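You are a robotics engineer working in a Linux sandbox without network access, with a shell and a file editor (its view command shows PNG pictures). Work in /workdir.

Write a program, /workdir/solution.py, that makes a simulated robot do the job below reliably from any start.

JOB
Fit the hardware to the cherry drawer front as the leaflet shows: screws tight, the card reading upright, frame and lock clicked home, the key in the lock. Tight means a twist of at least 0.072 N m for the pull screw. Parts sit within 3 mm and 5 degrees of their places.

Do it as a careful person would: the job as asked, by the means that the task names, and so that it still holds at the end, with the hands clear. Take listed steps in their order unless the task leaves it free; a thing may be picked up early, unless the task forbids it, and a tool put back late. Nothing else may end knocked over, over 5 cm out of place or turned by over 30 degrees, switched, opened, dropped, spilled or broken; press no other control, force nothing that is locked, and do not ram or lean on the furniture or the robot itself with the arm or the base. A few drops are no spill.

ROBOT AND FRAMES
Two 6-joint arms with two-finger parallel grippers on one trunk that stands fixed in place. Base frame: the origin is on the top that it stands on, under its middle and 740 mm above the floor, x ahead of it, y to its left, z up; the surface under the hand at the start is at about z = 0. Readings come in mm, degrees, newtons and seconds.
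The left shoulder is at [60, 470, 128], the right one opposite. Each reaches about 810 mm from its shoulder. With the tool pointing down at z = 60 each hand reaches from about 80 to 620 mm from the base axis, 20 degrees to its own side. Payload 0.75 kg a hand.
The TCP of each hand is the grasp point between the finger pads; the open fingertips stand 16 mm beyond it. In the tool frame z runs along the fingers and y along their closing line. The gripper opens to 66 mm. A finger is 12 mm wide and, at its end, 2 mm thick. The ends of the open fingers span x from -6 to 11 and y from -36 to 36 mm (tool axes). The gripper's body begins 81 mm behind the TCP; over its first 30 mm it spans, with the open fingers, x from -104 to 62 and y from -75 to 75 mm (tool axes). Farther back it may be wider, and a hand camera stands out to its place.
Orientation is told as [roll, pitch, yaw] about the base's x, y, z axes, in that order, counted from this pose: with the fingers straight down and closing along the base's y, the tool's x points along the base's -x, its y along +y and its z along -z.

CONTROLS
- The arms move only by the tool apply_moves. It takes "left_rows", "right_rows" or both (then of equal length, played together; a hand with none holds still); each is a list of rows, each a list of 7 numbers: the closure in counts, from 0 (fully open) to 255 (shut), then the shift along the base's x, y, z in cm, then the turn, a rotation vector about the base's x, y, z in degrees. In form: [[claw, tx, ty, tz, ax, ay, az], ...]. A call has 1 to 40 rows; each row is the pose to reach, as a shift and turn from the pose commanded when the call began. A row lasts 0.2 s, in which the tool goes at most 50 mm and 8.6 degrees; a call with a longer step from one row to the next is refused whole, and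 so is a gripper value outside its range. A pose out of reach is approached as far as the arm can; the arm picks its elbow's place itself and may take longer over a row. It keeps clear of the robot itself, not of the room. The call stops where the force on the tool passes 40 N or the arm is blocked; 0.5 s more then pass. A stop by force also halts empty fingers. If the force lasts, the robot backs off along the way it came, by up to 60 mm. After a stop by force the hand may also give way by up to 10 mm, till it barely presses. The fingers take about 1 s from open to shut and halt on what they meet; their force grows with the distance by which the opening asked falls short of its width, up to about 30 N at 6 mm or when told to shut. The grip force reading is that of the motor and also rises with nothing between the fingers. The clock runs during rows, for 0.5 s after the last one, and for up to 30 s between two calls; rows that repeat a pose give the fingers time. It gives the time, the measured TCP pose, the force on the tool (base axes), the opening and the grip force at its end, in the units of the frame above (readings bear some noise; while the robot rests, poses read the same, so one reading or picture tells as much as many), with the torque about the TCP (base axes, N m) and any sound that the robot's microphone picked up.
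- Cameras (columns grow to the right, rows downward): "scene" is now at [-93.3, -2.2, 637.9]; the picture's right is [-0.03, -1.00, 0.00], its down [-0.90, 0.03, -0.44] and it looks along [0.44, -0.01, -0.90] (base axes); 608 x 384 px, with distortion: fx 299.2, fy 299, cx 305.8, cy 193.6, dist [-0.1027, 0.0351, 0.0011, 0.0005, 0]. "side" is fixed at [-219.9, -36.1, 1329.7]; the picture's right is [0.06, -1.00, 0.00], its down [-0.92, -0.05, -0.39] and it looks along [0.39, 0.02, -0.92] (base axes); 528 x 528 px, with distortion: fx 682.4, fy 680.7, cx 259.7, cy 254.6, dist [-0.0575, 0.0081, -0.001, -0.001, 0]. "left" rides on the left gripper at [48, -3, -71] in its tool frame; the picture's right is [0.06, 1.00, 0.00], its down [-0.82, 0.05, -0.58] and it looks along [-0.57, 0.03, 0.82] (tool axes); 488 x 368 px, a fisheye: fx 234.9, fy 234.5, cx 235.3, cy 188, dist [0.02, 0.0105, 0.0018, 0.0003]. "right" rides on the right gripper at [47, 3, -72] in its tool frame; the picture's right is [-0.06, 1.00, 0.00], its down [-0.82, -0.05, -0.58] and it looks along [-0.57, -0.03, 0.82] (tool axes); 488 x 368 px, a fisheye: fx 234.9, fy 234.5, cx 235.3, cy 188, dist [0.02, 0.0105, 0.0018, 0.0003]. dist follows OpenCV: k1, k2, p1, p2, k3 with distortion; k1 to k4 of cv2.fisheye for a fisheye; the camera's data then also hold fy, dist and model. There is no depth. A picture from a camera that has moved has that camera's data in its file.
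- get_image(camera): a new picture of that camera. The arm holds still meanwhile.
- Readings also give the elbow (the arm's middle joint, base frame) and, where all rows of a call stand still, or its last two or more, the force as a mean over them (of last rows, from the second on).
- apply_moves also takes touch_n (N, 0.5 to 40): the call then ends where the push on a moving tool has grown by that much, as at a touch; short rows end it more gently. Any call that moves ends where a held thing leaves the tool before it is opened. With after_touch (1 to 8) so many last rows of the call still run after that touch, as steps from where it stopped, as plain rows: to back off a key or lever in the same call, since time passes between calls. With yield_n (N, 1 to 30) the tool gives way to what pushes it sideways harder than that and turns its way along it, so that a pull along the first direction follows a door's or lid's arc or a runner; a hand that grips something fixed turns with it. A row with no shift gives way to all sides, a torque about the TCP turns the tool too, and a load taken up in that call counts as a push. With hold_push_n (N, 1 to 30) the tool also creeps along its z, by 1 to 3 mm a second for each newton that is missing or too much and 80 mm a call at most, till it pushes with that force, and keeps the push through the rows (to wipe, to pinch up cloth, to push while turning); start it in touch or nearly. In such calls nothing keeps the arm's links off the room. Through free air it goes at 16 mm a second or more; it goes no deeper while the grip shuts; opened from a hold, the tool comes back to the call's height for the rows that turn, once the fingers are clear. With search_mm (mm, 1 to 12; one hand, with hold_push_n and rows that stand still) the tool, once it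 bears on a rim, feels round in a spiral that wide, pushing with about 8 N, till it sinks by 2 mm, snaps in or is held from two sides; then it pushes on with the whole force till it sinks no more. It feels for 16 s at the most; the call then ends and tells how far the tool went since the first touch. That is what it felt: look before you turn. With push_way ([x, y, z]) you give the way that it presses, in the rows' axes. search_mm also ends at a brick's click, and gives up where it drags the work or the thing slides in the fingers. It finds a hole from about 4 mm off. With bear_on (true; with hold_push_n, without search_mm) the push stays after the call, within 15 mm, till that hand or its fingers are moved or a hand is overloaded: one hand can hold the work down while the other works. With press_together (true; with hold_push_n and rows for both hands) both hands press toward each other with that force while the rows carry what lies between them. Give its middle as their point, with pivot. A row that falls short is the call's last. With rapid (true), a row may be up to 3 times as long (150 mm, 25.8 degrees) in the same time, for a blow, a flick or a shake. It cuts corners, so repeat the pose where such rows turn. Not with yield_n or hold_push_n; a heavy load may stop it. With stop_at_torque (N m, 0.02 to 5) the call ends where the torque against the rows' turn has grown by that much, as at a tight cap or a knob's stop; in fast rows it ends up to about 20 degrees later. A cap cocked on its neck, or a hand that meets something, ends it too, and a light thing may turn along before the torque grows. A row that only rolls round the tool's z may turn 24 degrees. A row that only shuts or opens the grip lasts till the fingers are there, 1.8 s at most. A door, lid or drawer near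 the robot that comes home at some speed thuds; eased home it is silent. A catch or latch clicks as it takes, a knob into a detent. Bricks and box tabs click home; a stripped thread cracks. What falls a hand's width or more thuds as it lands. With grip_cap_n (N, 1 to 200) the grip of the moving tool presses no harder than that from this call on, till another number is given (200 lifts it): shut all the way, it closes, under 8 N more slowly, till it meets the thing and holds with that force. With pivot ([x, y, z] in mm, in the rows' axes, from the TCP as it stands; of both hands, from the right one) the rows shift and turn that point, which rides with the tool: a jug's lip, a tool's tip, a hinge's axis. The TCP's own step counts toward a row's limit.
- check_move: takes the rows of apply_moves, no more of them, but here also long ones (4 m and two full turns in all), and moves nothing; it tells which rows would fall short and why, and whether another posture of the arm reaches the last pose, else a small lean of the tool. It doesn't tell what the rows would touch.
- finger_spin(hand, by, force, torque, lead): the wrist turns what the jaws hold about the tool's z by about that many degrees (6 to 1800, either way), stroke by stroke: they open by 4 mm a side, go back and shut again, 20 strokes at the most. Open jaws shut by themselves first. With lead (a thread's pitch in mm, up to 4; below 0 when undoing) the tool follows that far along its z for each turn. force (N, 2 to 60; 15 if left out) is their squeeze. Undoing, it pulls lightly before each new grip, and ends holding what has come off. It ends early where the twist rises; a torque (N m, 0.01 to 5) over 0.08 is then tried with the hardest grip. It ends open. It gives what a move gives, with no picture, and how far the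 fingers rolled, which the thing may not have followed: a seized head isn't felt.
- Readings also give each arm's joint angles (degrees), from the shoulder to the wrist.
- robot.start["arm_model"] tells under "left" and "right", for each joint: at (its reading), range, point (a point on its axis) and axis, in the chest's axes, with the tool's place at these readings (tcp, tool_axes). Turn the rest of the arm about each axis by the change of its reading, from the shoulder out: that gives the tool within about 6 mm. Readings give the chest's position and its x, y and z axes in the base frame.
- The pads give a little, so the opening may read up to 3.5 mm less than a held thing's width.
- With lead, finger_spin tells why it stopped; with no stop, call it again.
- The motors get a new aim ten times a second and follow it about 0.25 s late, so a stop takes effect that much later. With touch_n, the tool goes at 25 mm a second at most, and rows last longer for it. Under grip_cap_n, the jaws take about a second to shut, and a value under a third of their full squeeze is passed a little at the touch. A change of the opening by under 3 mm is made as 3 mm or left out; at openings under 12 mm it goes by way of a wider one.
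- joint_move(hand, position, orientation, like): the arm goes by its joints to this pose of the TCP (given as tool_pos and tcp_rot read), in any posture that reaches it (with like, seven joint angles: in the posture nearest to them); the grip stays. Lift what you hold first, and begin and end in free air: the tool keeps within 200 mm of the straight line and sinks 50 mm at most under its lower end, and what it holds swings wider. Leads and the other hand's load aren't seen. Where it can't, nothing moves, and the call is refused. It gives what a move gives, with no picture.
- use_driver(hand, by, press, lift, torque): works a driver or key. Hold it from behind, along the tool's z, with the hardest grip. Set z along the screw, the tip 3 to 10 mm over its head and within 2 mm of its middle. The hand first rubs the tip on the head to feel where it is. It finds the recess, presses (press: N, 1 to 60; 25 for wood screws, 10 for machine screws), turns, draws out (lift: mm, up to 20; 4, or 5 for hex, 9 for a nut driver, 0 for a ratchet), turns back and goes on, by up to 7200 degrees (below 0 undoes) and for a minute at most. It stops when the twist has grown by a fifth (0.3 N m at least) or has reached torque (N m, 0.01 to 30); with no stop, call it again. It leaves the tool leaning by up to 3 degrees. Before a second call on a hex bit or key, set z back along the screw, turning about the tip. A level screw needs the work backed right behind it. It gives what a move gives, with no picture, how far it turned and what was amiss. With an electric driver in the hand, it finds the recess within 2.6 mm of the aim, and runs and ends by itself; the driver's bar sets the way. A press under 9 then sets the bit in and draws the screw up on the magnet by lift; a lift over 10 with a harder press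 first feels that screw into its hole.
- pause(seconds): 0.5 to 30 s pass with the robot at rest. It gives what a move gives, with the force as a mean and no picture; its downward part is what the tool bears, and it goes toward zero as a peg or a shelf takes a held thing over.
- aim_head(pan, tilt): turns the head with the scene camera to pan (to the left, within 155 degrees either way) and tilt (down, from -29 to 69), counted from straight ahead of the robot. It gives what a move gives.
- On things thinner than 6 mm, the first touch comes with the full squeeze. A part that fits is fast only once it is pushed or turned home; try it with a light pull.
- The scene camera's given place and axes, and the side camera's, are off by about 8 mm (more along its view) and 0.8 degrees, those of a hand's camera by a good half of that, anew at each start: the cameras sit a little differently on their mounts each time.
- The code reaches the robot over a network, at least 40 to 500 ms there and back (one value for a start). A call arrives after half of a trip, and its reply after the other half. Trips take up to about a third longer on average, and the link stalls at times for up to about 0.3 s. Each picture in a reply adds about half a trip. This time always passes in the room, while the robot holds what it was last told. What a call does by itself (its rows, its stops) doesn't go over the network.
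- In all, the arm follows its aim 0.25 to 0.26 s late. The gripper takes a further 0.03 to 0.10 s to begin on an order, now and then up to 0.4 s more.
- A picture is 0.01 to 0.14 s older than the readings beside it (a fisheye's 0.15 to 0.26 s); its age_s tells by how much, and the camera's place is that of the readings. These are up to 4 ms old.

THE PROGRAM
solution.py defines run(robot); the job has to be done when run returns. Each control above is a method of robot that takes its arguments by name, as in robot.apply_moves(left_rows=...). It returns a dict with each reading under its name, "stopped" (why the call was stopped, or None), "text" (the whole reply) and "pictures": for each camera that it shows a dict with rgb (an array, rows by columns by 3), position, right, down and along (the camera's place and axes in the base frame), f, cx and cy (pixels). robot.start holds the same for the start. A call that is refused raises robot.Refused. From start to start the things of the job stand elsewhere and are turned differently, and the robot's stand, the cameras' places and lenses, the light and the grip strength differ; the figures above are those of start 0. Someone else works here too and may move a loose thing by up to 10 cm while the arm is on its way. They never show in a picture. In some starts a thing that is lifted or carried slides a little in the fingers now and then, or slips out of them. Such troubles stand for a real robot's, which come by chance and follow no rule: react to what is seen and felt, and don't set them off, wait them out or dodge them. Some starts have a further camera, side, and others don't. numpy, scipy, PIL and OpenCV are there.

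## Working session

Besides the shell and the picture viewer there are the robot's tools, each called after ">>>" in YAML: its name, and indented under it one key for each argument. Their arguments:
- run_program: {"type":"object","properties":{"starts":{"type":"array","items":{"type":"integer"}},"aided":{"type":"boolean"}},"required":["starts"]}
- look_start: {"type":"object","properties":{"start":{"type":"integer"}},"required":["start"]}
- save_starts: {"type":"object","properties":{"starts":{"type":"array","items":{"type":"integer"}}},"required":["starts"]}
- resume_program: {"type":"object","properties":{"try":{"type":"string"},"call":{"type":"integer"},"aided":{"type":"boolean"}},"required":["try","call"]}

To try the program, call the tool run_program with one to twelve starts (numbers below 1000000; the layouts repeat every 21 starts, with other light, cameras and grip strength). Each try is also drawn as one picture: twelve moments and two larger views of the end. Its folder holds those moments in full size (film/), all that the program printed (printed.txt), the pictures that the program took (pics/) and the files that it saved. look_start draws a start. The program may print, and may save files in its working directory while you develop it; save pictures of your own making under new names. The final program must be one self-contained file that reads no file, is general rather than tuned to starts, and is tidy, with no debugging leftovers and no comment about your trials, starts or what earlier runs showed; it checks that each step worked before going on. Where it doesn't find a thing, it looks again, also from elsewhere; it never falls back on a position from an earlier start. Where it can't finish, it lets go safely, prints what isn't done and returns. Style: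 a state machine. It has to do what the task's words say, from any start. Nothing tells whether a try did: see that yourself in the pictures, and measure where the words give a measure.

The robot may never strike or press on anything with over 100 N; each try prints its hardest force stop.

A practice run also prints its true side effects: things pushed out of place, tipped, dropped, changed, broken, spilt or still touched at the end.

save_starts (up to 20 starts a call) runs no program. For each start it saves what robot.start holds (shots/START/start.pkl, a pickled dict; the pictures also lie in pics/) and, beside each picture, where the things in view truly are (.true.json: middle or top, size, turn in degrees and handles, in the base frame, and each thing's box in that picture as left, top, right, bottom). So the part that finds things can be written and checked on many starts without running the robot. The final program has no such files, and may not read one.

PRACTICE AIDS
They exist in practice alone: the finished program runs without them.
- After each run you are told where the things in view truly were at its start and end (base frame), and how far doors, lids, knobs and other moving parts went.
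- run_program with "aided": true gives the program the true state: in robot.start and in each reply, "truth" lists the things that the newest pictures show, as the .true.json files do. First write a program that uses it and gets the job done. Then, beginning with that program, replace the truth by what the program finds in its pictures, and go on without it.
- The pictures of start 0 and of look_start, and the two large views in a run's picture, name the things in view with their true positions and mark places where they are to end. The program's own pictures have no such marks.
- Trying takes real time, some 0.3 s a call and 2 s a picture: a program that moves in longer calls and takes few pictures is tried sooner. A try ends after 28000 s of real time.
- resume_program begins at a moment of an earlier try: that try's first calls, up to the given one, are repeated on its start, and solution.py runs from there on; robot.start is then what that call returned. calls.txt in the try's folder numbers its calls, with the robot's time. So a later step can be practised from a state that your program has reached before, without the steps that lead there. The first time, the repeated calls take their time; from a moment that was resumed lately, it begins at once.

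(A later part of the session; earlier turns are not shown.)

```bash
cd /workdir && cat src/70_job.py
```

```text
# ---------------------------------------------------------------- the job

ROUGH = (20, 20, 12, 3, 3, 4)       # how far off a thing's pose may be at a hand's first look
NEAR = (4, 4, 3, .6, .6, 1)         # and after the hand has come closer
LEVEL = (20, 20, 4, .2, .2, 4)      # and where too little of it shows to tell its tilt
GRIPPER = np.array([(-104, -75, -230), (66, 75, -50)])      # corners of the gripper's body in tool axes
CARRY = 75                          # things are carried with their lowest point this high


class Job:
    """The state machine. Each state is a method that returns the name of the next one."""

    def __init__(self, robot):
        self.robot = robot
        self.left, self.right = Arm(robot, 'left'), Arm(robot, 'right')
        self.done = []          # steps of the leaflet that are done
        self.name = None        # the present step
        self.grasped = None     # pose of the held thing in tool axes as the fingers closed
        self.held = None        # and at the newest look
        self.slack = [SCREW_X, -SCREW_X]        # where screws stand that are not tight yet
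        self.docked = None      # pose of the screwdriver in its stand

    @property
    def part(self):
        return PARTS[self.name]

    @property
    def arm(self):
        """The arm on the side where the present part is kept."""
        return self.left if self.name in PARTS and self.part.stand == 'board' else self.right

    @property
    def places(self):
        return self.arm.places

    @property
    def screw(self):
        return self.slack[-1]

    # ---- getting about

    def clearance(self, T):
        """The gap between the gripper's body at T and the two screwdrivers in their stand."""
        local = apply(inv(T) @ self.right.places['driver'], UPRIGHTS[:, :3])
        return (norm(local - np.clip(local, *GRIPPER), axis=1) - UPRIGHTS[:, 3]).min()

    def travel(self, arm, goal):
        """Take a hand to a pose, by a detour if the straight way leads near the screwdrivers."""
        start = arm.T
        need = min(25, self.clearance(start), self.clearance(goal)) - 2

        def cost(stops):
            poses = [T for A, B in zip([start] + stops, stops) for T in arm.stretch(A, B, 60)]
            return (sum(norm(B[:3, 3] - A[:3, 3]) for A, B in zip([start] + stops, stops))
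                    + 100 * max(need - min(map(self.clearance, poses)), 0)
                    + 20 * max(max(max(10 - arm.spare(T), 150 - arm.reach(T), 0) for T in poses[:-1]), 0))

        routes = [[goal]]
        if cost([goal]) > norm(goal[:3, 3] - start[:3, 3]) + 1:
            for x, y, z in box(spaced(140, 70), spaced(140, 70), (0,)).tolist() + [(0, 0, 170)]:
                routes += [[shift(x, y, z) @ start, goal], [shift(x, y, z) @ goal, goal]]
        arm.go(*min(routes, key=cost), step=45)

    def park(self, *arms):
        """Raise these hands and swing them aside, out of the head camera's view."""
        for arm in arms:
            side = np.sign(arm.shoulder[1])
            home = hand_down(240, 470 * side, 285, 0)
            if norm(arm.T[:3, 3] - home[:3, 3]) > 30:
                up = shift(z=max(110 - arm.T[2, 3], 0)) @ arm.T
                high = hand_down(min(up[0, 3], 250), side * max(side * up[1, 3], 130), 270, heading(arm.T))
                arm.go(up, high, home, step=48)

    # ---- looking

    def survey(self, *names):
        """Find these things with the head camera."""
        self.park(self.right, self.left)
        missing = list(names)
        for pan, tilt in ((0, 60), (-25, 55), (25, 55)):
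            self.robot.aim_head(pan=pan, tilt=tilt)
            view = View(self.robot.get_image(camera='scene')['pictures']['scene'])
            maps = colour_maps(view, mat_tint(view))
            for name in list(missing):
                _, T = spot(view, maps, LOOKS[name])
                x, y = T[:2, 3]
                score, T = spot(view, maps, LOOKS[name], (x - 220, x + 220, y - 220, y + 220), 2.5,
                                heading(T) + spaced(4, 1))
                if score > .4:
                    self.left.places[name] = self.right.places[name] = T
                    missing.remove(name)
            if not missing:
                return
        raise Trouble('could not find: ' + ', '.join(missing))

    def locate(self, arm, name, model, wide=False, view=None, spread=None):
        """Measure a thing's pose with a hand's camera, starting from where it was last seen."""
        view, T = view or arm.look(), arm.places[name]
        if wide:
            T = search([(view, model[::2])], T, spaced(45, 3), spaced(45, 3), yaws=spaced(12, 2))
            T, match = fit([(view, model)], T, spread or ROUGH, (10, 7, 5, 3, 2, 1.5))
        else:
            T = search([(view, model[::2])], T, spaced(9, 1.5), spaced(9, 1.5), blur=2)
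            T, match = fit([(view, model)], T, spread or NEAR)
        if match < .5:
            raise Trouble(f'the {name} is not where it was')
        fix = arm.level(T)
        view.T, arm.places[name] = fix @ view.T, fix @ T
        print('lean', rotvec(arm.lean))
        return arm.places[name]

    def target(self):
        """Where the present part belongs, in the base frame."""
        return self.places['front'] @ self.part.home

    def offset(self, T):
        """The shift and turn of the present part, standing at T, from its place."""
        off = inv(self.target()) @ T
        return np.r_[off[:3, 3], rotvec(off[:3, :3])]

    def feel(self):
        """Measure how the part sits in the hand, where it may have slid down. Returns the picture, with it left out."""
        arm, part, view = self.arm, self.part, self.arm.look()
        pairs = [(view, part.edges if part.shank is None else part.shank)]
        T = arm.T @ self.grasped @ shift(z=(inv(self.grasped) @ self.held)[2, 3])
        spread, pads = (.4, 1.5, 3, *part.loose), apply(inv(self.grasped), (0, 0, TIP - 5))
        T, match = max((fit(pairs, start, spread, pivot=pads) for start in (T, T @ shift(z=-4), T @ shift(z=-8))),
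                       key=lambda found: found[1] - .015 * norm(found[0][:3, 3] - T[:3, 3]))
        view.hide(T, part.body, 2)
        self.held = inv(arm.T) @ T
        arm.point = apply(self.held, (0, 0, part.body[:, 2].min()))
        print('held', (inv(self.grasped) @ self.held)[:3, 3], rotvec((inv(self.grasped) @ self.held)[:3, :3]), match)
        return view

    def sight(self, wide=False):
        """Look at the held part and the front. Returns the part's shift and turn from its place."""
        view = self.feel()
        self.locate(self.arm, 'front', front_edges(self.done), wide, view)
        if self.part.hole is not None:
            T, match = fit([(view, self.part.hole)], self.target(), (.6, .6, .01, .01, .01, .01), (3, 2, 1.5))
            self.places['front'] = T @ inv(self.part.home)
        print('   off', self.offset(self.arm.T @ self.held))
        return self.offset(self.arm.T @ self.held)

    def inspect(self):
        """Look at the part where it lies on the front. Returns its shift and turn from its place."""
        part, view = self.part, self.arm.look()
        clear = view.hidden.copy()
        view.hide(self.target(), part.body, 6)
        self.locate(self.arm, 'front', front_edges(self.done), view=view)
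        view.hidden = clear
        T = search([(view, part.edges)], self.target(), spaced(8, 1), spaced(8, 1), blur=1.5)
        T, match = fit([(view, part.edges)], T, (2, 2, 2, 1, 1, 2))
        print('   lies', self.offset(T))
        return self.offset(T)

    def feel_driver(self):
        """Measure how the screwdriver sits in the hand. Returns the picture, with it left out."""
        arm, view = self.right, self.right.picture()
        T = search([(view, DRIVER_FACE)], arm.T @ self.grasped, spaced(5, 1), spaced(5, 1), blur=2)
        T, match = fit([(view, DRIVER_FACE)], T, (2, 2, .3, 1, 1, 2), (8, 5, 3, 2, 1.5), DRIVER_GRASP[:3, 3])
        self.held = inv(arm.T) @ T
        arm.point = self.held[:3, 3]
        print('driver', arm.point)
        for body in DRIVER_BODIES:
            view.hide(T, body, 1)
        return arm.look(view)

    def watch(self, azimuth=None):
        """A picture of the bit from between the left fingers, with its pose counted from the front."""
        arm = self.left
        if azimuth is not None:
            goal = arm.places['front'] @ planar(self.screw, PULL_ROW, azimuth - 90) @ grasp(-87, 46, 0, 28)
            arm.go(*([shift(y=70, z=70) @ goal, goal] if norm(arm.miss(goal)) > 250 else [goal]))
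        view = arm.look()
        front = self.locate(arm, 'front', front_edges(self.done), azimuth is not None, view)
        view.T = inv(front) @ view.T
        return view

    def gauge(self, *views):
        """Find the bit in such pictures, and from that where the front lies for the right arm.
        Two pictures settle it; a single one only trims it. Returns the bit's tip in the front's frame."""
        driver = self.right.T @ self.held
        T = inv(self.places['front']) @ driver
        toward = [(inv(T) @ view.T)[:2, 3] for view in views]
        pairs = [(view, moved(planar(0, 0, math.degrees(math.atan2(-y, -x))), DRIVER_BIT))
                 for view, (x, y) in zip(views, toward)]
        if len(views) > 1:
            T = search(pairs, T, spaced(8, 1), spaced(8, 1), spaced(8, 2), blur=1.2)
        T, match = fit(pairs, T, (3, 3, 3, 1.5, 1.5, .01) if len(views) > 1 else (.3, .3, .3, .3, .3, .01), (3, 2, 1.5))
        if match < .5:
            raise Trouble('the left camera does not show the bit')
        self.places['front'] = self.right.level(driver @ inv(T)) @ driver @ inv(T)
        print('bit', T[:3, 3], np.degrees(T[:2, 2]))
        return T[:3, 3]

    # ---- states

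    def prepare(self):
        self.park(self.right, self.left)
        for arm in (self.left, self.right):
            arm.calibrate()
        return 'turn_front'

    def turn_front(self):
        """Swing the front round on the mat till both arms reach the places that they serve."""
        self.survey(*LOOKS)
        surveyed, fronts = dict(self.places), {}
        for arm, yaw in ((self.left, 0), (self.right, 180)):
            x, y = PUSH_POINTS[arm.side]
            arm.claw = 0
            arm.go(hand_down(240, np.sign(y) * 230, 240, yaw),
                   arm.vantage(apply(surveyed['front'], (x * .8, y * .3, TOP)), yaw, 140), step=48)
            fronts[arm] = self.locate(arm, 'front', front_edges(), wide=True)
            arm.claw = 255
            beside = hand_down(*apply(fronts[arm], (x, y + np.sign(y) * 16, 7 + TIP)), yaw)
            arm.go(shift(z=45) @ beside)
            arm.settle(shift(z=45) @ beside, 2, 2)
            arm.go(beside, step=20)
        middle = np.mean([T[:3, 3] for T in fronts.values()], 0)
        correction = shift(*(middle - surveyed['front'][:3, 3])[:2])
        surveyed = {name: correction @ T for name, T in surveyed.items()}
        states = plan_turn(surveyed, self.left, self.right)
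        aims = {}
        for arm, front in fronts.items():
            x, y = PUSH_POINTS[arm.side]
            path = [hand_down(*p + (front[:3, 3] - middle)[:2], arm.T[2, 3], heading(arm.T))
                    for p in on_front(states, (x, y - np.sign(y) * 4))]
            aims[arm] = arm.aims([blend(A, B, f) for A, B in zip([arm.T] + path, path) for f in (.5, 1)])
        if play(aims):
            raise Trouble('the front did not slide')
        for arm in fronts:
            arm.places = dict(surveyed, front=planar(*states[-1]))
        backs = {arm: 12 * np.sign(PUSH_POINTS[arm.side][1]) * self.places['front'][:3, 1] for arm in fronts}
        play({arm: arm.aims([shift(*back[:2], z) @ arm.T for z in (0, 5, 20, 45, 70, 85)]) for arm, back in backs.items()})
        self.park(self.right)
        return 'choose'

    def choose(self):
        """Go on with the leaflet's next step."""
        for self.name in STEPS:
            if self.name not in self.done:
                other = self.right if self.arm is self.left else self.left
                if abs(other.T[1, 3]) < 300:
                    self.park(other)
                return 'take' if self.name in PARTS else 'fetch_driver'
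        self.park(self.right, self.left)
        return 'end'

    def pick_grasp(self, T):
        """The best of the part's grasps, if it stands at T, for the screwdrivers and the arm's joints."""
        arm, spins = self.arm, range(0, 360, 15) if self.part.stand == 'screws' else (0,)
        choices = [(planar(0, 0, spin), G, cost) for G, cost in self.part.grasps for spin in spins]

        def cost(choice):
            H = T @ choice[0] @ choice[1]
            gap = min(self.clearance(H), self.clearance(shift(z=50) @ H))
            body = norm(apply(H, (0, 0, -80))[:2] - arm.shoulder)
            return (choice[2] + 3 * max(18 - gap, 0) - .05 * min(gap, 60) + max(abs(arm.spin(H)) - 130, 0)
                    + abs(arm.spin(H)) / 100 + max(180 - body, 0))

        inward = shift(*5 * (arm.shoulder - T[:2, 3]) / norm(arm.shoulder - T[:2, 3]))
        for spin, G, _ in sorted(choices, key=cost):
            H = T @ spin @ G
            if norm(H[:2, 3] - arm.shoulder) > 230 or arm.reaches(inward @ H):
                print('grasp gap', self.clearance(H), 'spin', arm.spin(H), G[:3, 3], rotvec(G[:3, :3] @ DOWN))
                return spin, G
        raise Trouble(f'the {self.name} is out of reach')

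    def find_on_stand(self, spin, wide=False):
        """The part's pose, from a look at its stand."""
        arm, part, view = self.arm, self.part, self.arm.look()
        T = self.locate(arm, part.stand, stand_edges(part.stand, self.done), wide, view) @ part.rest @ spin
        return T if self.name == 'key' else fit([(view, part.edges)], T, (2, 2, .2, .1, .1, 1))[0]

    def take(self):
        """Pick the part off its stand."""
        arm, part, G = self.arm, self.part, None
        arm.point = np.zeros(3)
        arm.aim_claw(part.width + 18)
        for _ in range(2):
            last, (spin, G) = G, self.pick_grasp(self.places[part.stand] @ part.rest)
            if G is not last:
                self.travel(arm, shift(z=80) @ self.places[part.stand] @ part.rest @ spin @ G)
                T, turn = self.find_on_stand(spin, wide=True), spin
        for height in (40, 14):
            arm.go(shift(z=height) @ T @ G, step=25)
            T = self.find_on_stand(turn)
        arm.settle(shift(z=4) @ T @ G, 1, 1.5)
        arm.settle(T @ G, .8, .5, 7)
        T = self.find_on_stand(turn)
        print('grasp', (inv(T @ G) @ arm.T)[:3, 3])
        self.grasped = inv(arm.T) @ T
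        self.grasped[1, 3] -= apply(self.grasped, G[:3, 3])[1]
        self.held = self.grasped
        arm.grip(0, grip_cap_n=CARD_GRIP if self.name == 'card' else 200)
        print('width', arm.width)
        if not -3.6 < arm.width - part.width < 1.5:
            raise Trouble(f'the fingers missed the {self.name}')
        for rise in (6, 12):
            arm.nudge((0, 0, rise))
        self.feel()
        arm.go(shift(z=CARRY - apply(arm.T, arm.point)[2]) @ arm.T)
        self.feel()
        return 'carry'

    def over_home(self, height):
        """The hand's pose that has the held part this high over its place."""
        return self.target() @ shift(z=height) @ inv(self.held)

    def carry(self):
        self.travel(self.arm, self.over_home(CARRY - TOP + self.part.entry))
        self.sight(wide=True)
        self.arm.go(self.over_home(self.part.entry + 14), step=25)
        self.sight()
        return 'lay' if self.part.entry < 3 else 'insert'

    def align(self, height, within=.3):
        """Bring the held part this high over its place, looking after every correction."""
        arm = self.arm
        for _ in range(8):
            arm.settle(self.over_home(height), .8 * within, .8, 3, lean=2)
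            off = self.sight()
            tip = (inv(self.target()) @ arm.T @ [*arm.point, 1])[:2]
            if abs(off[5]) > self.part.turn or norm(off[3:5]) > 1.5:
                arm.go(self.over_home(height + 4), step=12)
                self.sight()
            elif abs(tip).max() < within and abs(off[2] - height) < 1.2:
                return

    def lowest(self):
        """How high the part is over its place when the fingertips come down to the rim of its opening."""
        tips = apply(inv(self.held), box((-4.8, 4.8), (0,), (TIP,)))
        return self.part.body[:, 2].min() + self.part.entry - tips[:, 2].min()

    def lay(self):
        """Set a flat part down on its recess."""
        arm, rim = self.arm, max(self.part.entry, self.lowest())
        for _ in range(3):
            self.align(rim + 2)
            arm.nudge(arm.miss(self.over_home(rim - 2)))
            if abs(self.sight()[:2]).max() < .5:
                break
            arm.nudge((0, 0, 4))
            self.sight()
        return 'let_go'

    def insert(self):
        """Feed a part into its hole, as far as it goes freely."""
        arm, part = self.arm, self.part
        for _ in range(5):
            self.align(part.entry + 2)
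            last, height, floor = np.inf, part.entry + 2, max(self.lowest() + .5, -1)
            while floor + 1.7 < height < last - 1:
                arm.nudge(arm.miss(self.over_home(max(height - 4.5, floor))))
                last, height = height, self.sight()[2]
            if height < part.entry - 3.5:
                return 'let_go'
            # It stands on the rim, which tells how far it is from the camera.
            ray = part.edges[:, :3].mean(0) - apply(inv(self.held), arm.eye[:3, 3])
            self.grasped = self.held = self.held @ shift(*ray * np.clip(part.entry - height, -2, 2) / ray[2])
            arm.nudge((0, 0, 5))
            self.sight()
        raise Trouble(f'the {self.name} does not go into its hole')

    def let_go(self):
        arm = self.arm
        arm.grip(self.part.width + 8, grip_cap_n=200)
        arm.point = np.zeros(3)
        arm.nudge((0, 0, 10))
        arm.go(shift(z=20) @ arm.T)
        return 'press' if self.name in SNAP_SPAN else 'check'

    def press(self):
        """Press the part down with the fingertips till it snaps home."""
        arm = self.arm
        arm.aim_claw(SNAP_SPAN[self.name])
        arm.point, arm.sounds = np.array([0, 0, TIP]), ''
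        top = self.part.body[:, 2].max() + self.inspect()[2]
        arm.go(self.target() @ grasp(0, top + 10))
        top = self.part.body[:, 2].max() + self.inspect()[2]
        arm.settle(self.target() @ grasp(0, top + 2), .4)
        for force in (1, 6, 11, 16):
            arm.push(arm.miss(self.target() @ grasp(0, top - 2)), force)
            if 'snap' in arm.sounds:
                break
        arm.push((0, 0, 3), 0)
        arm.go(shift(z=30) @ arm.T)
        if 'snap' not in arm.sounds:
            raise Trouble(f'the {self.name} did not snap home')
        return 'check'

    def check(self):
        self.inspect()
        self.done.append(self.name)
        self.arm.go(shift(z=CARRY + TIP - self.arm.T[2, 3]) @ self.arm.T)
        return 'choose'

    def fetch_driver(self):
        """Take the electric screwdriver from behind and draw it out of its stand."""
        arm, stand, cap = self.right, self.places['driver'], moved(DRIVER_REST, DRIVER_CAP)
        arm.claw, arm.point = 0, np.zeros(3)
        self.park(arm)
        arm.go(arm.vantage(apply(stand, (10, 0, 226)), heading(stand) + 90, 65), step=48)
        view = arm.look()
        stand = self.locate(arm, 'driver', STANDS['driver'], True, view, (20, 20, 12, 1, 1, 4))
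        x, y = (inv(stand) @ search([(view, cap)], stand, spaced(24, 1), spaced(24, 1), blur=1.2))[:2, 3]
        self.places['driver'] = stand @ turned(rotation(np.degrees((-y, x, 0)) / 156), (0, 0, 70))
        model = np.vstack([STANDS['driver'], cap])
        T = self.locate(arm, 'driver', model, view=view, spread=ROUGH) @ DRIVER_REST
        for height in (85, 40):
            arm.settle(shift(z=height) @ T @ DRIVER_GRASP, 1.5, 2)
            view = arm.look()
            T = self.locate(arm, 'driver', model, view=view) @ DRIVER_REST
            T = search([(view, DRIVER_CAP)], T, spaced(4, 1), spaced(4, 1), yaws=spaced(14, 2), blur=1.5)
            T, match = fit([(view, DRIVER_CAP)], T, (3, 3, 1, .1, .1, 2))
            if match < .6:
                raise Trouble('the screwdriver is not in its stand')
        arm.settle(T @ DRIVER_GRASP, 1, 2)
        arm.grip(0, grip_cap_n=200)
        if abs(arm.width - DRIVER_WIDTH) > 3:
            raise Trouble('the fingers missed the screwdriver')
        self.grasped = inv(arm.T) @ T
        stand = self.locate(arm, 'driver', STANDS['driver'], view=self.feel_driver(), spread=LEVEL)
        self.grasped, self.docked, arm.load = self.held, inv(stand) @ arm.T @ self.held, DRIVER_WEIGHT
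        print('docked', self.docked[:3, 3], np.degrees(self.docked[:2, 2]))
        arm.go(shift(z=84) @ arm.T, step=20)
        return 'aim_bit'

    def bit_at(self, height):
        """The right hand's pose that has the bit's tip over the next screw, this high above the table."""
        return self.places['front'] @ shift(self.screw, PULL_ROW, height) @ inv(self.held)

    def aim_bit(self):
        """Bring the bit just over the screw's head, watched by the left hand's camera."""
        arm = self.right
        self.left.claw, self.left.point = 0, np.zeros(3)
        arm.go(self.bit_at(74), step=30)
        self.locate(arm, 'front', front_edges(self.done), True, self.feel_driver(), LEVEL)
        arm.go(self.bit_at(50), step=20)
        self.feel_driver()
        self.gauge(self.watch(28), self.watch(-28))
        arm.go(self.bit_at(42), step=12)
        for _ in range(5):
            arm.settle(self.bit_at(SEATED + 5.5), .3, 1, 4, lean=3)
            if norm(self.gauge(self.watch())[:2] - (self.screw, PULL_ROW)) < .55:
                break
        return 'drive'

    def drive(self):
        """Press the bit into the screw; the driver runs by itself till its clutch clicks."""
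        arm, height = self.right, SEATED
        arm.sounds = ''
        for above in (1.5, -1):
            arm.nudge(arm.miss(self.bit_at(SEATED + above)))
        for count in range(10):
            arm.push(arm.miss(self.bit_at(height - 1.5)), 5)
            height = self.gauge(self.watch())[2]
            if 'click' in arm.sounds or count > 2 and height > SEATED - 1:
                break
        tight = 'click' in arm.sounds and abs(height - DRIVEN) < 1.8
        arm.push((0, 0, 2), 0)
        arm.nudge((0, 0, 10))
        arm.go(self.bit_at(74), step=20)
        if not tight:
            raise Trouble('the screw did not run in')
        self.slack.pop()
        return 'aim_bit' if self.slack else 'return_driver'

    def return_driver(self):
        """Put the screwdriver back into its stand."""
        arm = self.right

        def docked(height):
            return self.places['driver'] @ shift(z=height) @ self.docked @ inv(self.held)

        self.park(self.left)
        self.feel_driver()
        arm.go(shift(z=15) @ arm.T, docked(92))
        self.locate(arm, 'driver', STANDS['driver'], True, self.feel_driver(), LEVEL)
        for height in (76, 70, 55):
            arm.settle(docked(height), .8, 1.5, 4, lean=1.5)
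            self.locate(arm, 'driver', STANDS['driver'], view=self.feel_driver(), spread=LEVEL)
            print('dock', arm.miss(docked(height)))
        arm.go(docked(2), step=15)
        arm.settle(docked(0), 1.5, 1, 2, lean=3)
        print('dock', arm.miss(docked(0)))
        arm.grip(66)
        arm.load, arm.point = 0, np.zeros(3)
        arm.go(shift(z=90) @ arm.T, step=25)
        self.done.append(self.name)
        return 'choose'

    def run(self, state='prepare'):
        while state != 'end':
            state = self.step(state)

    def step(self, state):
        return getattr(self, state)()


def run(robot):
    Job(robot).run()
```

```bash
cd /workdir && cat src/10_geom.py src/20_camera.py src/25_edges.py src/30_survey.py src/40_models.py
```

```text
import math
from dataclasses import dataclass

import cv2
import numpy as np
from numpy.linalg import inv, norm

DOWN = np.diag([-1., 1., -1.])      # tool axes with the fingers straight down


# ---------------------------------------------------------------- geometry

def rotation(vec):
    """Rotation matrix of a rotation vector in degrees."""
    return cv2.Rodrigues(np.radians(np.asarray(vec, float)))[0]


def rotvec(R):
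    """Rotation vector, in degrees, of a rotation matrix."""
    axis = np.array([R[2, 1] - R[1, 2], R[0, 2] - R[2, 0], R[1, 0] - R[0, 1]]) / 2
    angle = math.atan2(norm(axis), (np.trace(R) - 1) / 2)
    return np.degrees(axis * angle / max(norm(axis), 1e-12))


def pose(R=np.eye(3), t=(0, 0, 0)):
    T = np.eye(4)
    T[:3, :3], T[:3, 3] = R, t
    return T


def shift(x=0., y=0., z=0.):
    return pose(t=(x, y, z))


def planar(x, y, yaw=0., z=0.):
    return pose(rotation((0, 0, yaw)), (x, y, z))


def hand_down(x, y, z, yaw):
    return pose(rotation((0, 0, yaw)) @ DOWN, (x, y, z))


def apply(T, points):
    return np.asarray(points, float) @ T[:3, :3].T + T[:3, 3]


def turned(R, point):
    """The move that turns by R about a point."""
    return pose(R, point - R @ point)


def heading(T):
    """Yaw of a thing lying flat, or of a hand pointing down."""
    return math.degrees(math.atan2(-T[0, 1], T[1, 1]))


def wrap(angle, period=360.):
    return (angle + period / 2) % period - period / 2


def blend(A, B, f):
    return pose(rotation(f * rotvec(B[:3, :3] @ A[:3, :3].T)) @ A[:3, :3], A[:3, 3] + f * (B[:3, 3] - A[:3, 3]))


# ---------------------------------------------------------------- pictures and edge fitting

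class View:
    """One picture with its lens and its pose T in the base frame."""

    def __init__(self, picture):
        self.image = np.asarray(picture['rgb'], np.float32)
        u, _, vt = np.linalg.svd(np.array([picture['right'], picture['down'], picture['along']]).T)
        self.T = pose(u @ vt, picture['position'])
        self.focal = np.array([picture['f'], picture.get('fy', picture['f'])])
        self.centre = np.array([picture['cx'], picture['cy']])
        self.dist = np.array(picture.get('dist', np.zeros(5)))
        self.fisheye = picture.get('model') == 'fisheye'
        self.hidden = np.zeros(self.image.shape[:2], np.uint8)
        if self.fisheye:
            self.hidden[:] = 1
            cv2.circle(self.hidden, tuple(int(c) for c in self.centre), int(1.12 * self.focal[0]), 0, -1)
        self.hidden[:3] = self.hidden[-3:] = self.hidden[:, :3] = self.hidden[:, -3:] = 1

    def pixels(self, T, points):
        """Pixels of points that are given in the frame T."""
        P, k = apply(inv(self.T) @ T, points), self.dist
        if self.fisheye:
            r = np.hypot(P[..., 0], P[..., 1]) + 1e-9
            angle = np.minimum(np.arctan2(r, P[..., 2]), 1.7)
            a2 = angle * angle
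            gain = angle * (1 + a2 * (k[0] + a2 * (k[1] + a2 * (k[2] + a2 * k[3])))) / r
            return P[..., :2] * gain[..., None] * self.focal + self.centre
        x, y = np.moveaxis(P[..., :2] / np.maximum(P[..., 2:], 1), -1, 0)
        r2 = x * x + y * y
        gain = 1 + r2 * (k[0] + r2 * (k[1] + r2 * k[4]))
        bent = [x * gain + 2 * k[2] * x * y + k[3] * (r2 + 2 * x * x),
                y * gain + 2 * k[3] * x * y + k[2] * (r2 + 2 * y * y)]
        return np.stack(bent, -1) * self.focal + self.centre

    def sample(self, uv, image=None, mode=cv2.INTER_CUBIC):
        """Values of the picture, or of an image of its size, at a table of pixels."""
        uv = np.clip(uv, -9, 9999).astype(np.float32)
        return cv2.remap(self.image if image is None else image, uv[..., 0], uv[..., 1], mode)

    def sees(self, uv):
        height, width = self.hidden.shape
        index = np.clip(np.round(uv), 0, (width - 1, height - 1)).astype(int)
        return self.hidden[index[..., 1], index[..., 0]] == 0

    def hide(self, T, corners, margin=3):
        """Leave out of all fits what a convex body with these corners covers."""
        corners = np.asarray(corners, float)
        f = np.linspace(0, 1, 9)[:, None, None, None]
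        uv = self.pixels(T, (corners[:, None] * f + corners[None] * (1 - f)).reshape(-1, 3))
        hull = cv2.convexHull(np.round(uv).astype(np.int32))
        cv2.fillPoly(self.hidden, [hull], 1)
        cv2.polylines(self.hidden, [hull], True, 1, 2 * margin)

    def top_view(self, T, xs, ys, z):
        """The picture laid onto a level grid of the frame T (rows: xs), and where it is seen."""
        X, Y = np.meshgrid(xs, ys, indexing='ij')
        uv = self.pixels(T, np.stack([X, Y, np.full(X.shape, float(z))], -1))
        return self.sample(uv, mode=cv2.INTER_LINEAR), self.sees(uv)


# An edge model is a table of points on outlines that run anticlockwise as seen from above:
# point (3), tangent (3), colour weights of inside less outside (3, all 0 for any step), and the side
# from which the edge is clean (INSIDE: the camera stands over its inner side).
ANY, DARK, BRIGHT, WARM = (0, 0, 0), (-.33, -.33, -.33), (.33, .33, .33), (.5, 0, -.5)
BRASS, NOT_BRASS, STEEL, BLUE = (.5, .4, -.4), (-.5, -.4, .4), (-.5, 0, .5), (0, 0, 1)
RED, PALE, YELLOW = (.5, -.5, -.3), (-.2, .5, .5), (.05, .8, -.75)
BOTH, INSIDE, OUTSIDE = 0, 1, -1


def edges(points, tangents, colour, side):
    return np.c_[points, tangents, np.tile([*colour, side], (len(points), 1))]


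def line(a, b, count, colour, side=BOTH):
    a, b = np.array(a, float), np.array(b, float)
    f = (np.arange(count)[:, None] + .5) / count
    return edges(a + (b - a) * (.03 + .94 * f), np.tile((b - a) / norm(b - a), (count, 1)), colour, side)


def rectangle(x, y, z, w, h, counts, colour, side=BOTH):
    corners = [(x + a * w / 2, y + b * h / 2, z) for a, b in ((-1, -1), (1, -1), (1, 1), (-1, 1))]
    return np.vstack([line(corners[i], corners[(i + 1) % 4], counts[i % 2], colour, side) for i in range(4)])


def circle(x, y, z, r, count, colour, side=BOTH, span=(0, 360)):
    a = np.radians(span[0] + (span[1] - span[0]) * (np.arange(count) + .5) / count)
    return edges(np.c_[x + r * np.cos(a), y + r * np.sin(a), np.full(count, z)],
                 np.c_[-np.sin(a), np.cos(a), np.zeros(count)], colour, side)


def moved(T, model):
    return np.c_[apply(T, model[:, :3]), model[:, 3:6] @ T[:3, :3].T, model[:, 6:]]


def box(xs, ys, zs):
    return np.array([(x, y, z) for x in xs for y in ys for z in zs], float)


def project(view, T, model):
    """The part of a model that is clean from this view, its pixels and their outward normals."""
    toward = (inv(T) @ view.T)[:2, 3] - model[:, :2]
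    inward = toward[:, 1] * model[:, 3] - toward[:, 0] * model[:, 4]
    model = model[inward * model[:, 9] >= 0]
    uv = view.pixels(T, model[:, :3])
    along = view.pixels(T, model[:, :3] + .1 * model[:, 3:6]) - uv
    along /= norm(along, axis=1)[:, None] + 1e-9
    return model, uv, np.c_[-along[:, 1], along[:, 0]]


def contrast(steps, model):
    """Strength of colour steps (..., point, 3) as each point's weights count it."""
    weights = model[:, 6:9]
    return np.where(weights.any(1), (steps * weights).sum(-1), norm(steps, axis=-1) / 1.7)


def find_edges(view, T, model, reach):
    """Look across each model edge for the picture's edge: points, pixels found, normals, found or not."""
    model, uv, normals = project(view, T, model)
    seen = view.sees(uv)
    model, uv, normals = model[seen], uv[seen], normals[seen]
    if not len(model):
        return model[:, :3], uv, normals, np.zeros(0, bool)
    offsets = np.arange(-reach - 1.5, reach + 1.51, .5)
    across = uv + normals * offsets[:, None, None]
    profile = sum(view.sample(across + k * normals[:, ::-1] * (1, -1)) for k in (-1, 0, 1)) / 3
    strength = contrast(profile[:-2] - profile[2:], model)
    middle = strength[1:-1]
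    peaks = np.where((middle >= strength[:-2]) & (middle > strength[2:]), middle, 0)
    peaks = peaks * np.exp(-.5 * (offsets[2:-2, None] / reach) ** 2)
    i, k = peaks.argmax(0), np.arange(len(model))
    a, b, c = strength[i, k], strength[i + 1, k], strength[i + 2, k]
    found = uv + normals * (offsets[i + 2] + .25 * (a - c) / np.minimum(a - 2 * b + c, -1e-6))[:, None]
    return model[:, :3], found, normals, (peaks.max(0) > 4) & view.sees(found)


def fit(pairs, T, spread, reaches=(5, 3, 2, 1.5), pivot=(0, 0, 0)):
    """Fit the pose T to (view, model) pairs; spread is how far it may be off in x, y, z and in their turns about
    a pivot. Returns the pose and the share of the model's visible points that lie on the picture's edges."""
    x, prior = np.zeros(6), np.diag(1 / np.square(np.array(spread, float)))

    def posed(x):
        return T @ shift(*x[:3]) @ turned(rotation(x[3:]), pivot)

    for reach in reaches:
        found = [(view, *find_edges(view, posed(x), model, reach)) for view, model in pairs]
        good = np.concatenate([f[4] for f in found])
        if good.sum() < 6:
            return T, 0.

        def misses(x):
            return np.concatenate([((v.pixels(posed(x), P) - uv) * n).sum(1) for v, P, uv, n, _ in found])[good]

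        for _ in range(4):
            miss = misses(x)
            J = np.stack([(misses(x + step) - miss) / .02 for step in np.eye(6) * .02], 1)
            weights = 1 / (1 + (miss / max(reach / 4, .4)) ** 2) / max(reach / 3, .6) ** 2
            x = x - np.linalg.solve(J.T * weights @ J + prior, J.T * weights @ miss + prior @ x)
    return posed(x), float((abs(misses(x)) < .9).sum() / len(good))


def spaced(limit, step):
    count = int(round(limit / step))
    return np.arange(-count, count + 1) * float(step)


def search(pairs, T, xs, ys, zs=(0,), yaws=(0,), blur=2.5):
    """Try all these shifts and turns of T, and return the one whose edges match best."""
    shifts, best = box(xs, ys, zs), (-np.inf, T)
    smooth = [cv2.GaussianBlur(view.image, (0, 0), blur) for view, _ in pairs]
    for yaw in yaws:
        start, score = T @ planar(0, 0, yaw), 0
        for (view, model), image in zip(pairs, smooth):
            model, _, normals = project(view, start, model)
            uv = view.pixels(start, model[:, :3] + shifts[:, None])
            inner, outer = (view.sample(uv + s * blur * normals, image, cv2.INTER_LINEAR) for s in (-1, 1))
            score = score + (np.tanh(contrast(inner - outer, model) / 25) * view.sees(uv)).sum(1)
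        if score.max() > best[0]:
            best = (score.max(), start @ shift(*shifts[score.argmax()]))
    return best[1]


# ---------------------------------------------------------------- finding things by colour

# Colours as log(R/B), log(R/G) and log brightness, each less that of the mat.
COLOURS = {'mat': (0, 0, 0), 'cherry': (1.11, .61, .1), 'walnut': (.73, .36, -.23), 'white': (.5, .25, .8),
           'tan': (1.07, .44, .2), 'brass': (1.6, .45, .3), 'red': (1.65, 1.2, 0), 'black': (.47, .24, -1.1)}


def frame_of(colour, z, w, h, band, x=0):
    """Four patches that surround a w by h rectangle."""
    return [(colour, .25, z, x, s * (h + band) / 2, w, band) for s in (-1, 1)] + \
           [(colour, .25, z, x + s * (w + band) / 2, 0, band, h) for s in (-1, 1)]


# How each thing looks from above: patches of (colour, weight, height, x, y, width, depth).
LOOKS = {
    'front': [('cherry', 1, 19, 0, 0, 340, 144), ('cherry', -.08, 19, 115, 32, 18, 18)]
    + [(c, -w, *r) for c, w, *r in frame_of('cherry', 19, 340, 144, 12)],
    'board': [('walnut', 1, 16, 0, 0, 190, 240), ('white', .15, 27, 0, -26, 150, 28)]
    + [(c, -w, *r) for c, w, *r in frame_of('walnut', 16, 190, 240, 12)],
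    'screws': [('tan', 1, 30, 0, 0, 50, 80), ('white', -1, 30, 0, 0, 50, 80)]
    + [(c, -w, *r) for c, w, *r in frame_of('tan', 30, 62, 92, 12)],
    'card': [('white', .6, 32, 0, -5, 76, 28), ('red', .6, 32, 0, 14, 76, 10)]
    + [(c, -w, *r) for c, w, *r in frame_of('white', 32, 80, 42, 12)],
    'driver': [('red', .3, 220, 0, 0, 36, 36), ('red', .3, 110, 0, 0, 30, 30), ('brass', .2, 180, 84, 0, 20, 20),
               ('brass', .2, 120, 84, 0, 16, 16), ('tan', .5, 70, 42, 0, 190, 70)]
    + [(c, -w / 2, *r) for c, w, *r in frame_of('red', 226, 46, 46, 12) + frame_of('tan', 70, 190, 70, 12, 42)],
}


def tint(rgb):
    logs = np.log(np.maximum(rgb, 0) + 8)
    return np.stack([logs[..., 0] - logs[..., 2], logs[..., 0] - logs[..., 1], logs.mean(-1)], -1)


def mat_tint(view):
    """The colour of the mat in this picture: the bluest part of the working area."""
    rgb, seen = view.top_view(np.eye(4), np.arange(80, 480, 4.), np.arange(-560, 560, 4.), 0)
    tints = tint(rgb)[seen]
    return np.median(tints[tints[:, 0] < np.percentile(tints[:, 0], 35)], 0)


def colour_maps(view, mat):
    """For each known colour, how surely each pixel has it."""
    metric = np.array([[1 / .2, -.5 / .05, 0], [0, 1 / .05, 0], [0, 0, 1 / .35]])
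    tints = (tint(view.image) - mat) @ metric
    far = np.stack([((tints - np.array(c) @ metric) ** 2).sum(-1) for c in COLOURS.values()])
    near = np.exp(-.5 * (far - far.min(0))).astype(np.float32)
    return dict(zip(COLOURS, near / near.sum(0)))


def spot(view, maps, patches, area=(70, 580, -520, 520), cell=4., yaws=range(-180, 180, 5)):
    """The place and turn at which these patches best match the picture, and how well."""
    xs, ys = np.arange(area[0], area[1], cell), np.arange(area[2], area[3], cell)
    X, Y = np.meshgrid(xs, ys, indexing='ij')
    layers = {}
    for colour, _, z, *_ in patches:
        uv = view.pixels(np.eye(4), np.stack([X, Y, np.full(X.shape, float(z))], -1))
        layers[colour, z] = view.sample(uv, maps[colour], cv2.INTER_LINEAR) * view.sees(uv)
    half = int(max(math.hypot(abs(x) + w / 2, abs(y) + h / 2) for *_, x, y, w, h in patches) / cell) + 1
    grid = np.stack(np.meshgrid(*[np.arange(-half, half + 1) * cell] * 2, indexing='ij'), -1)
    best = (-np.inf, None)
    for yaw in yaws:
        local = grid @ rotation((0, 0, yaw))[:2, :2]
        kernels = dict.fromkeys(layers, 0)
        for colour, weight, z, x, y, w, h in patches:
            inside = np.clip((np.array([w, h]) / 2 - abs(local - (x, y))) / cell + .5, 0, 1).prod(-1)
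            kernels[colour, z] = kernels[colour, z] + weight * inside / inside.sum()
        score = sum(cv2.filter2D(layers[k], -1, kernels[k], borderType=cv2.BORDER_CONSTANT) for k in layers)
        i, j = np.unravel_index(score.argmax(), score.shape)
        if score[i, j] > best[0]:
            best = (float(score[i, j]), planar(xs[i], ys[j], yaw))
    return best


# ---------------------------------------------------------------- shapes (mm)

TIP = 16            # the fingertips stand this far beyond the TCP
TOP = 19            # face of the drawer front; its frame has x toward the lock and y toward its top edge
FOOT = TOP + 7      # top of the fitted pull's feet
PULL_ROW, CARD_ROW, LOCK_X, SCREW_X = -34, 32, 115, 60


def finger_edges(width):
    parts = []
    for s in (-1, 1):
        y = s * (width / 2 - .06)
        near, far, outer = np.array([4.83, y, TIP]), np.array([-4.83, y, TIP]), np.array([4.83, y + s * 1.92, TIP])
        for a, b, count in ((near, far, 8), (far, far + 40 * np.array([-.369, s * .103, -1]), 20),
                            (outer + 25 * np.array([.199, s * .431, -1]), outer, 14)):
            parts.append(line(*(a, b)[::s], count, DARK))
    return np.vstack(parts)


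def finger_bodies(width):
    """Corners of convex bodies that hold the fingers, in tool axes."""
    slices = ((TIP, -5, 5, 0, 2), (-14, -16, 11, 3, 15), (-45, -28, 20, 5, 38), (-75, -34, 26, 5, 55))
    rings = [[box((x0, x1), (s * (width / 2 + y0), s * (width / 2 + y1)), (z,)) for z, x0, x1, y0, y1 in slices]
             for s in (-1, 1)]
    return [np.vstack(r[i:i + 2]) for r in rings for i in range(3)]


def front_edges(fitted=()):
    """The drawer front's outline, those of its holes and recesses that are still open, and of what is fitted."""
    parts = [rectangle(0, 0, TOP, 340.3, 144.2, (56, 20), WARM)]
    if 'plate' not in fitted:
        parts += [rectangle(0, PULL_ROW, TOP, 151.9, 30.2, (16, 6), DARK, INSIDE)]
        parts += [circle(s * SCREW_X, PULL_ROW, TOP - 1.4, 5.2, 14, DARK) for s in (-1, 1)]
    if 'pull' in fitted:
        parts += [rectangle(0, PULL_ROW, TOP + 3, 149.5, 27.6, (30, 8), ANY, INSIDE)]
    if 'card' not in fitted:
        parts += [rectangle(0, CARD_ROW, TOP - .4, 78.1, 40, (12, 8), DARK, INSIDE)]
    if 'frame' not in fitted:
        parts += [circle(s * 47, CARD_ROW, TOP, 2.5, 10, DARK) for s in (-1, 1)]
    if 'ring' not in fitted:
        parts += [circle(LOCK_X, CARD_ROW, TOP, 15.9, 20, DARK, INSIDE)]
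        parts += [circle(LOCK_X, CARD_ROW, TOP - 1.4, 9.6, 7, DARK, BOTH, (a - 50, a + 50)) for a in (0, 180)]
        parts += [line((LOCK_X + s * 4, CARD_ROW + s * 8.1, TOP - 1.4), (LOCK_X - s * 4, CARD_ROW + s * 8.1, TOP - 1.4),
                       4, DARK) for s in (-1, 1)]
    else:
        parts += [circle(LOCK_X, CARD_ROW, TOP + 2.6, 15.05, 30, BRASS, INSIDE)]
    return np.vstack(parts)
```

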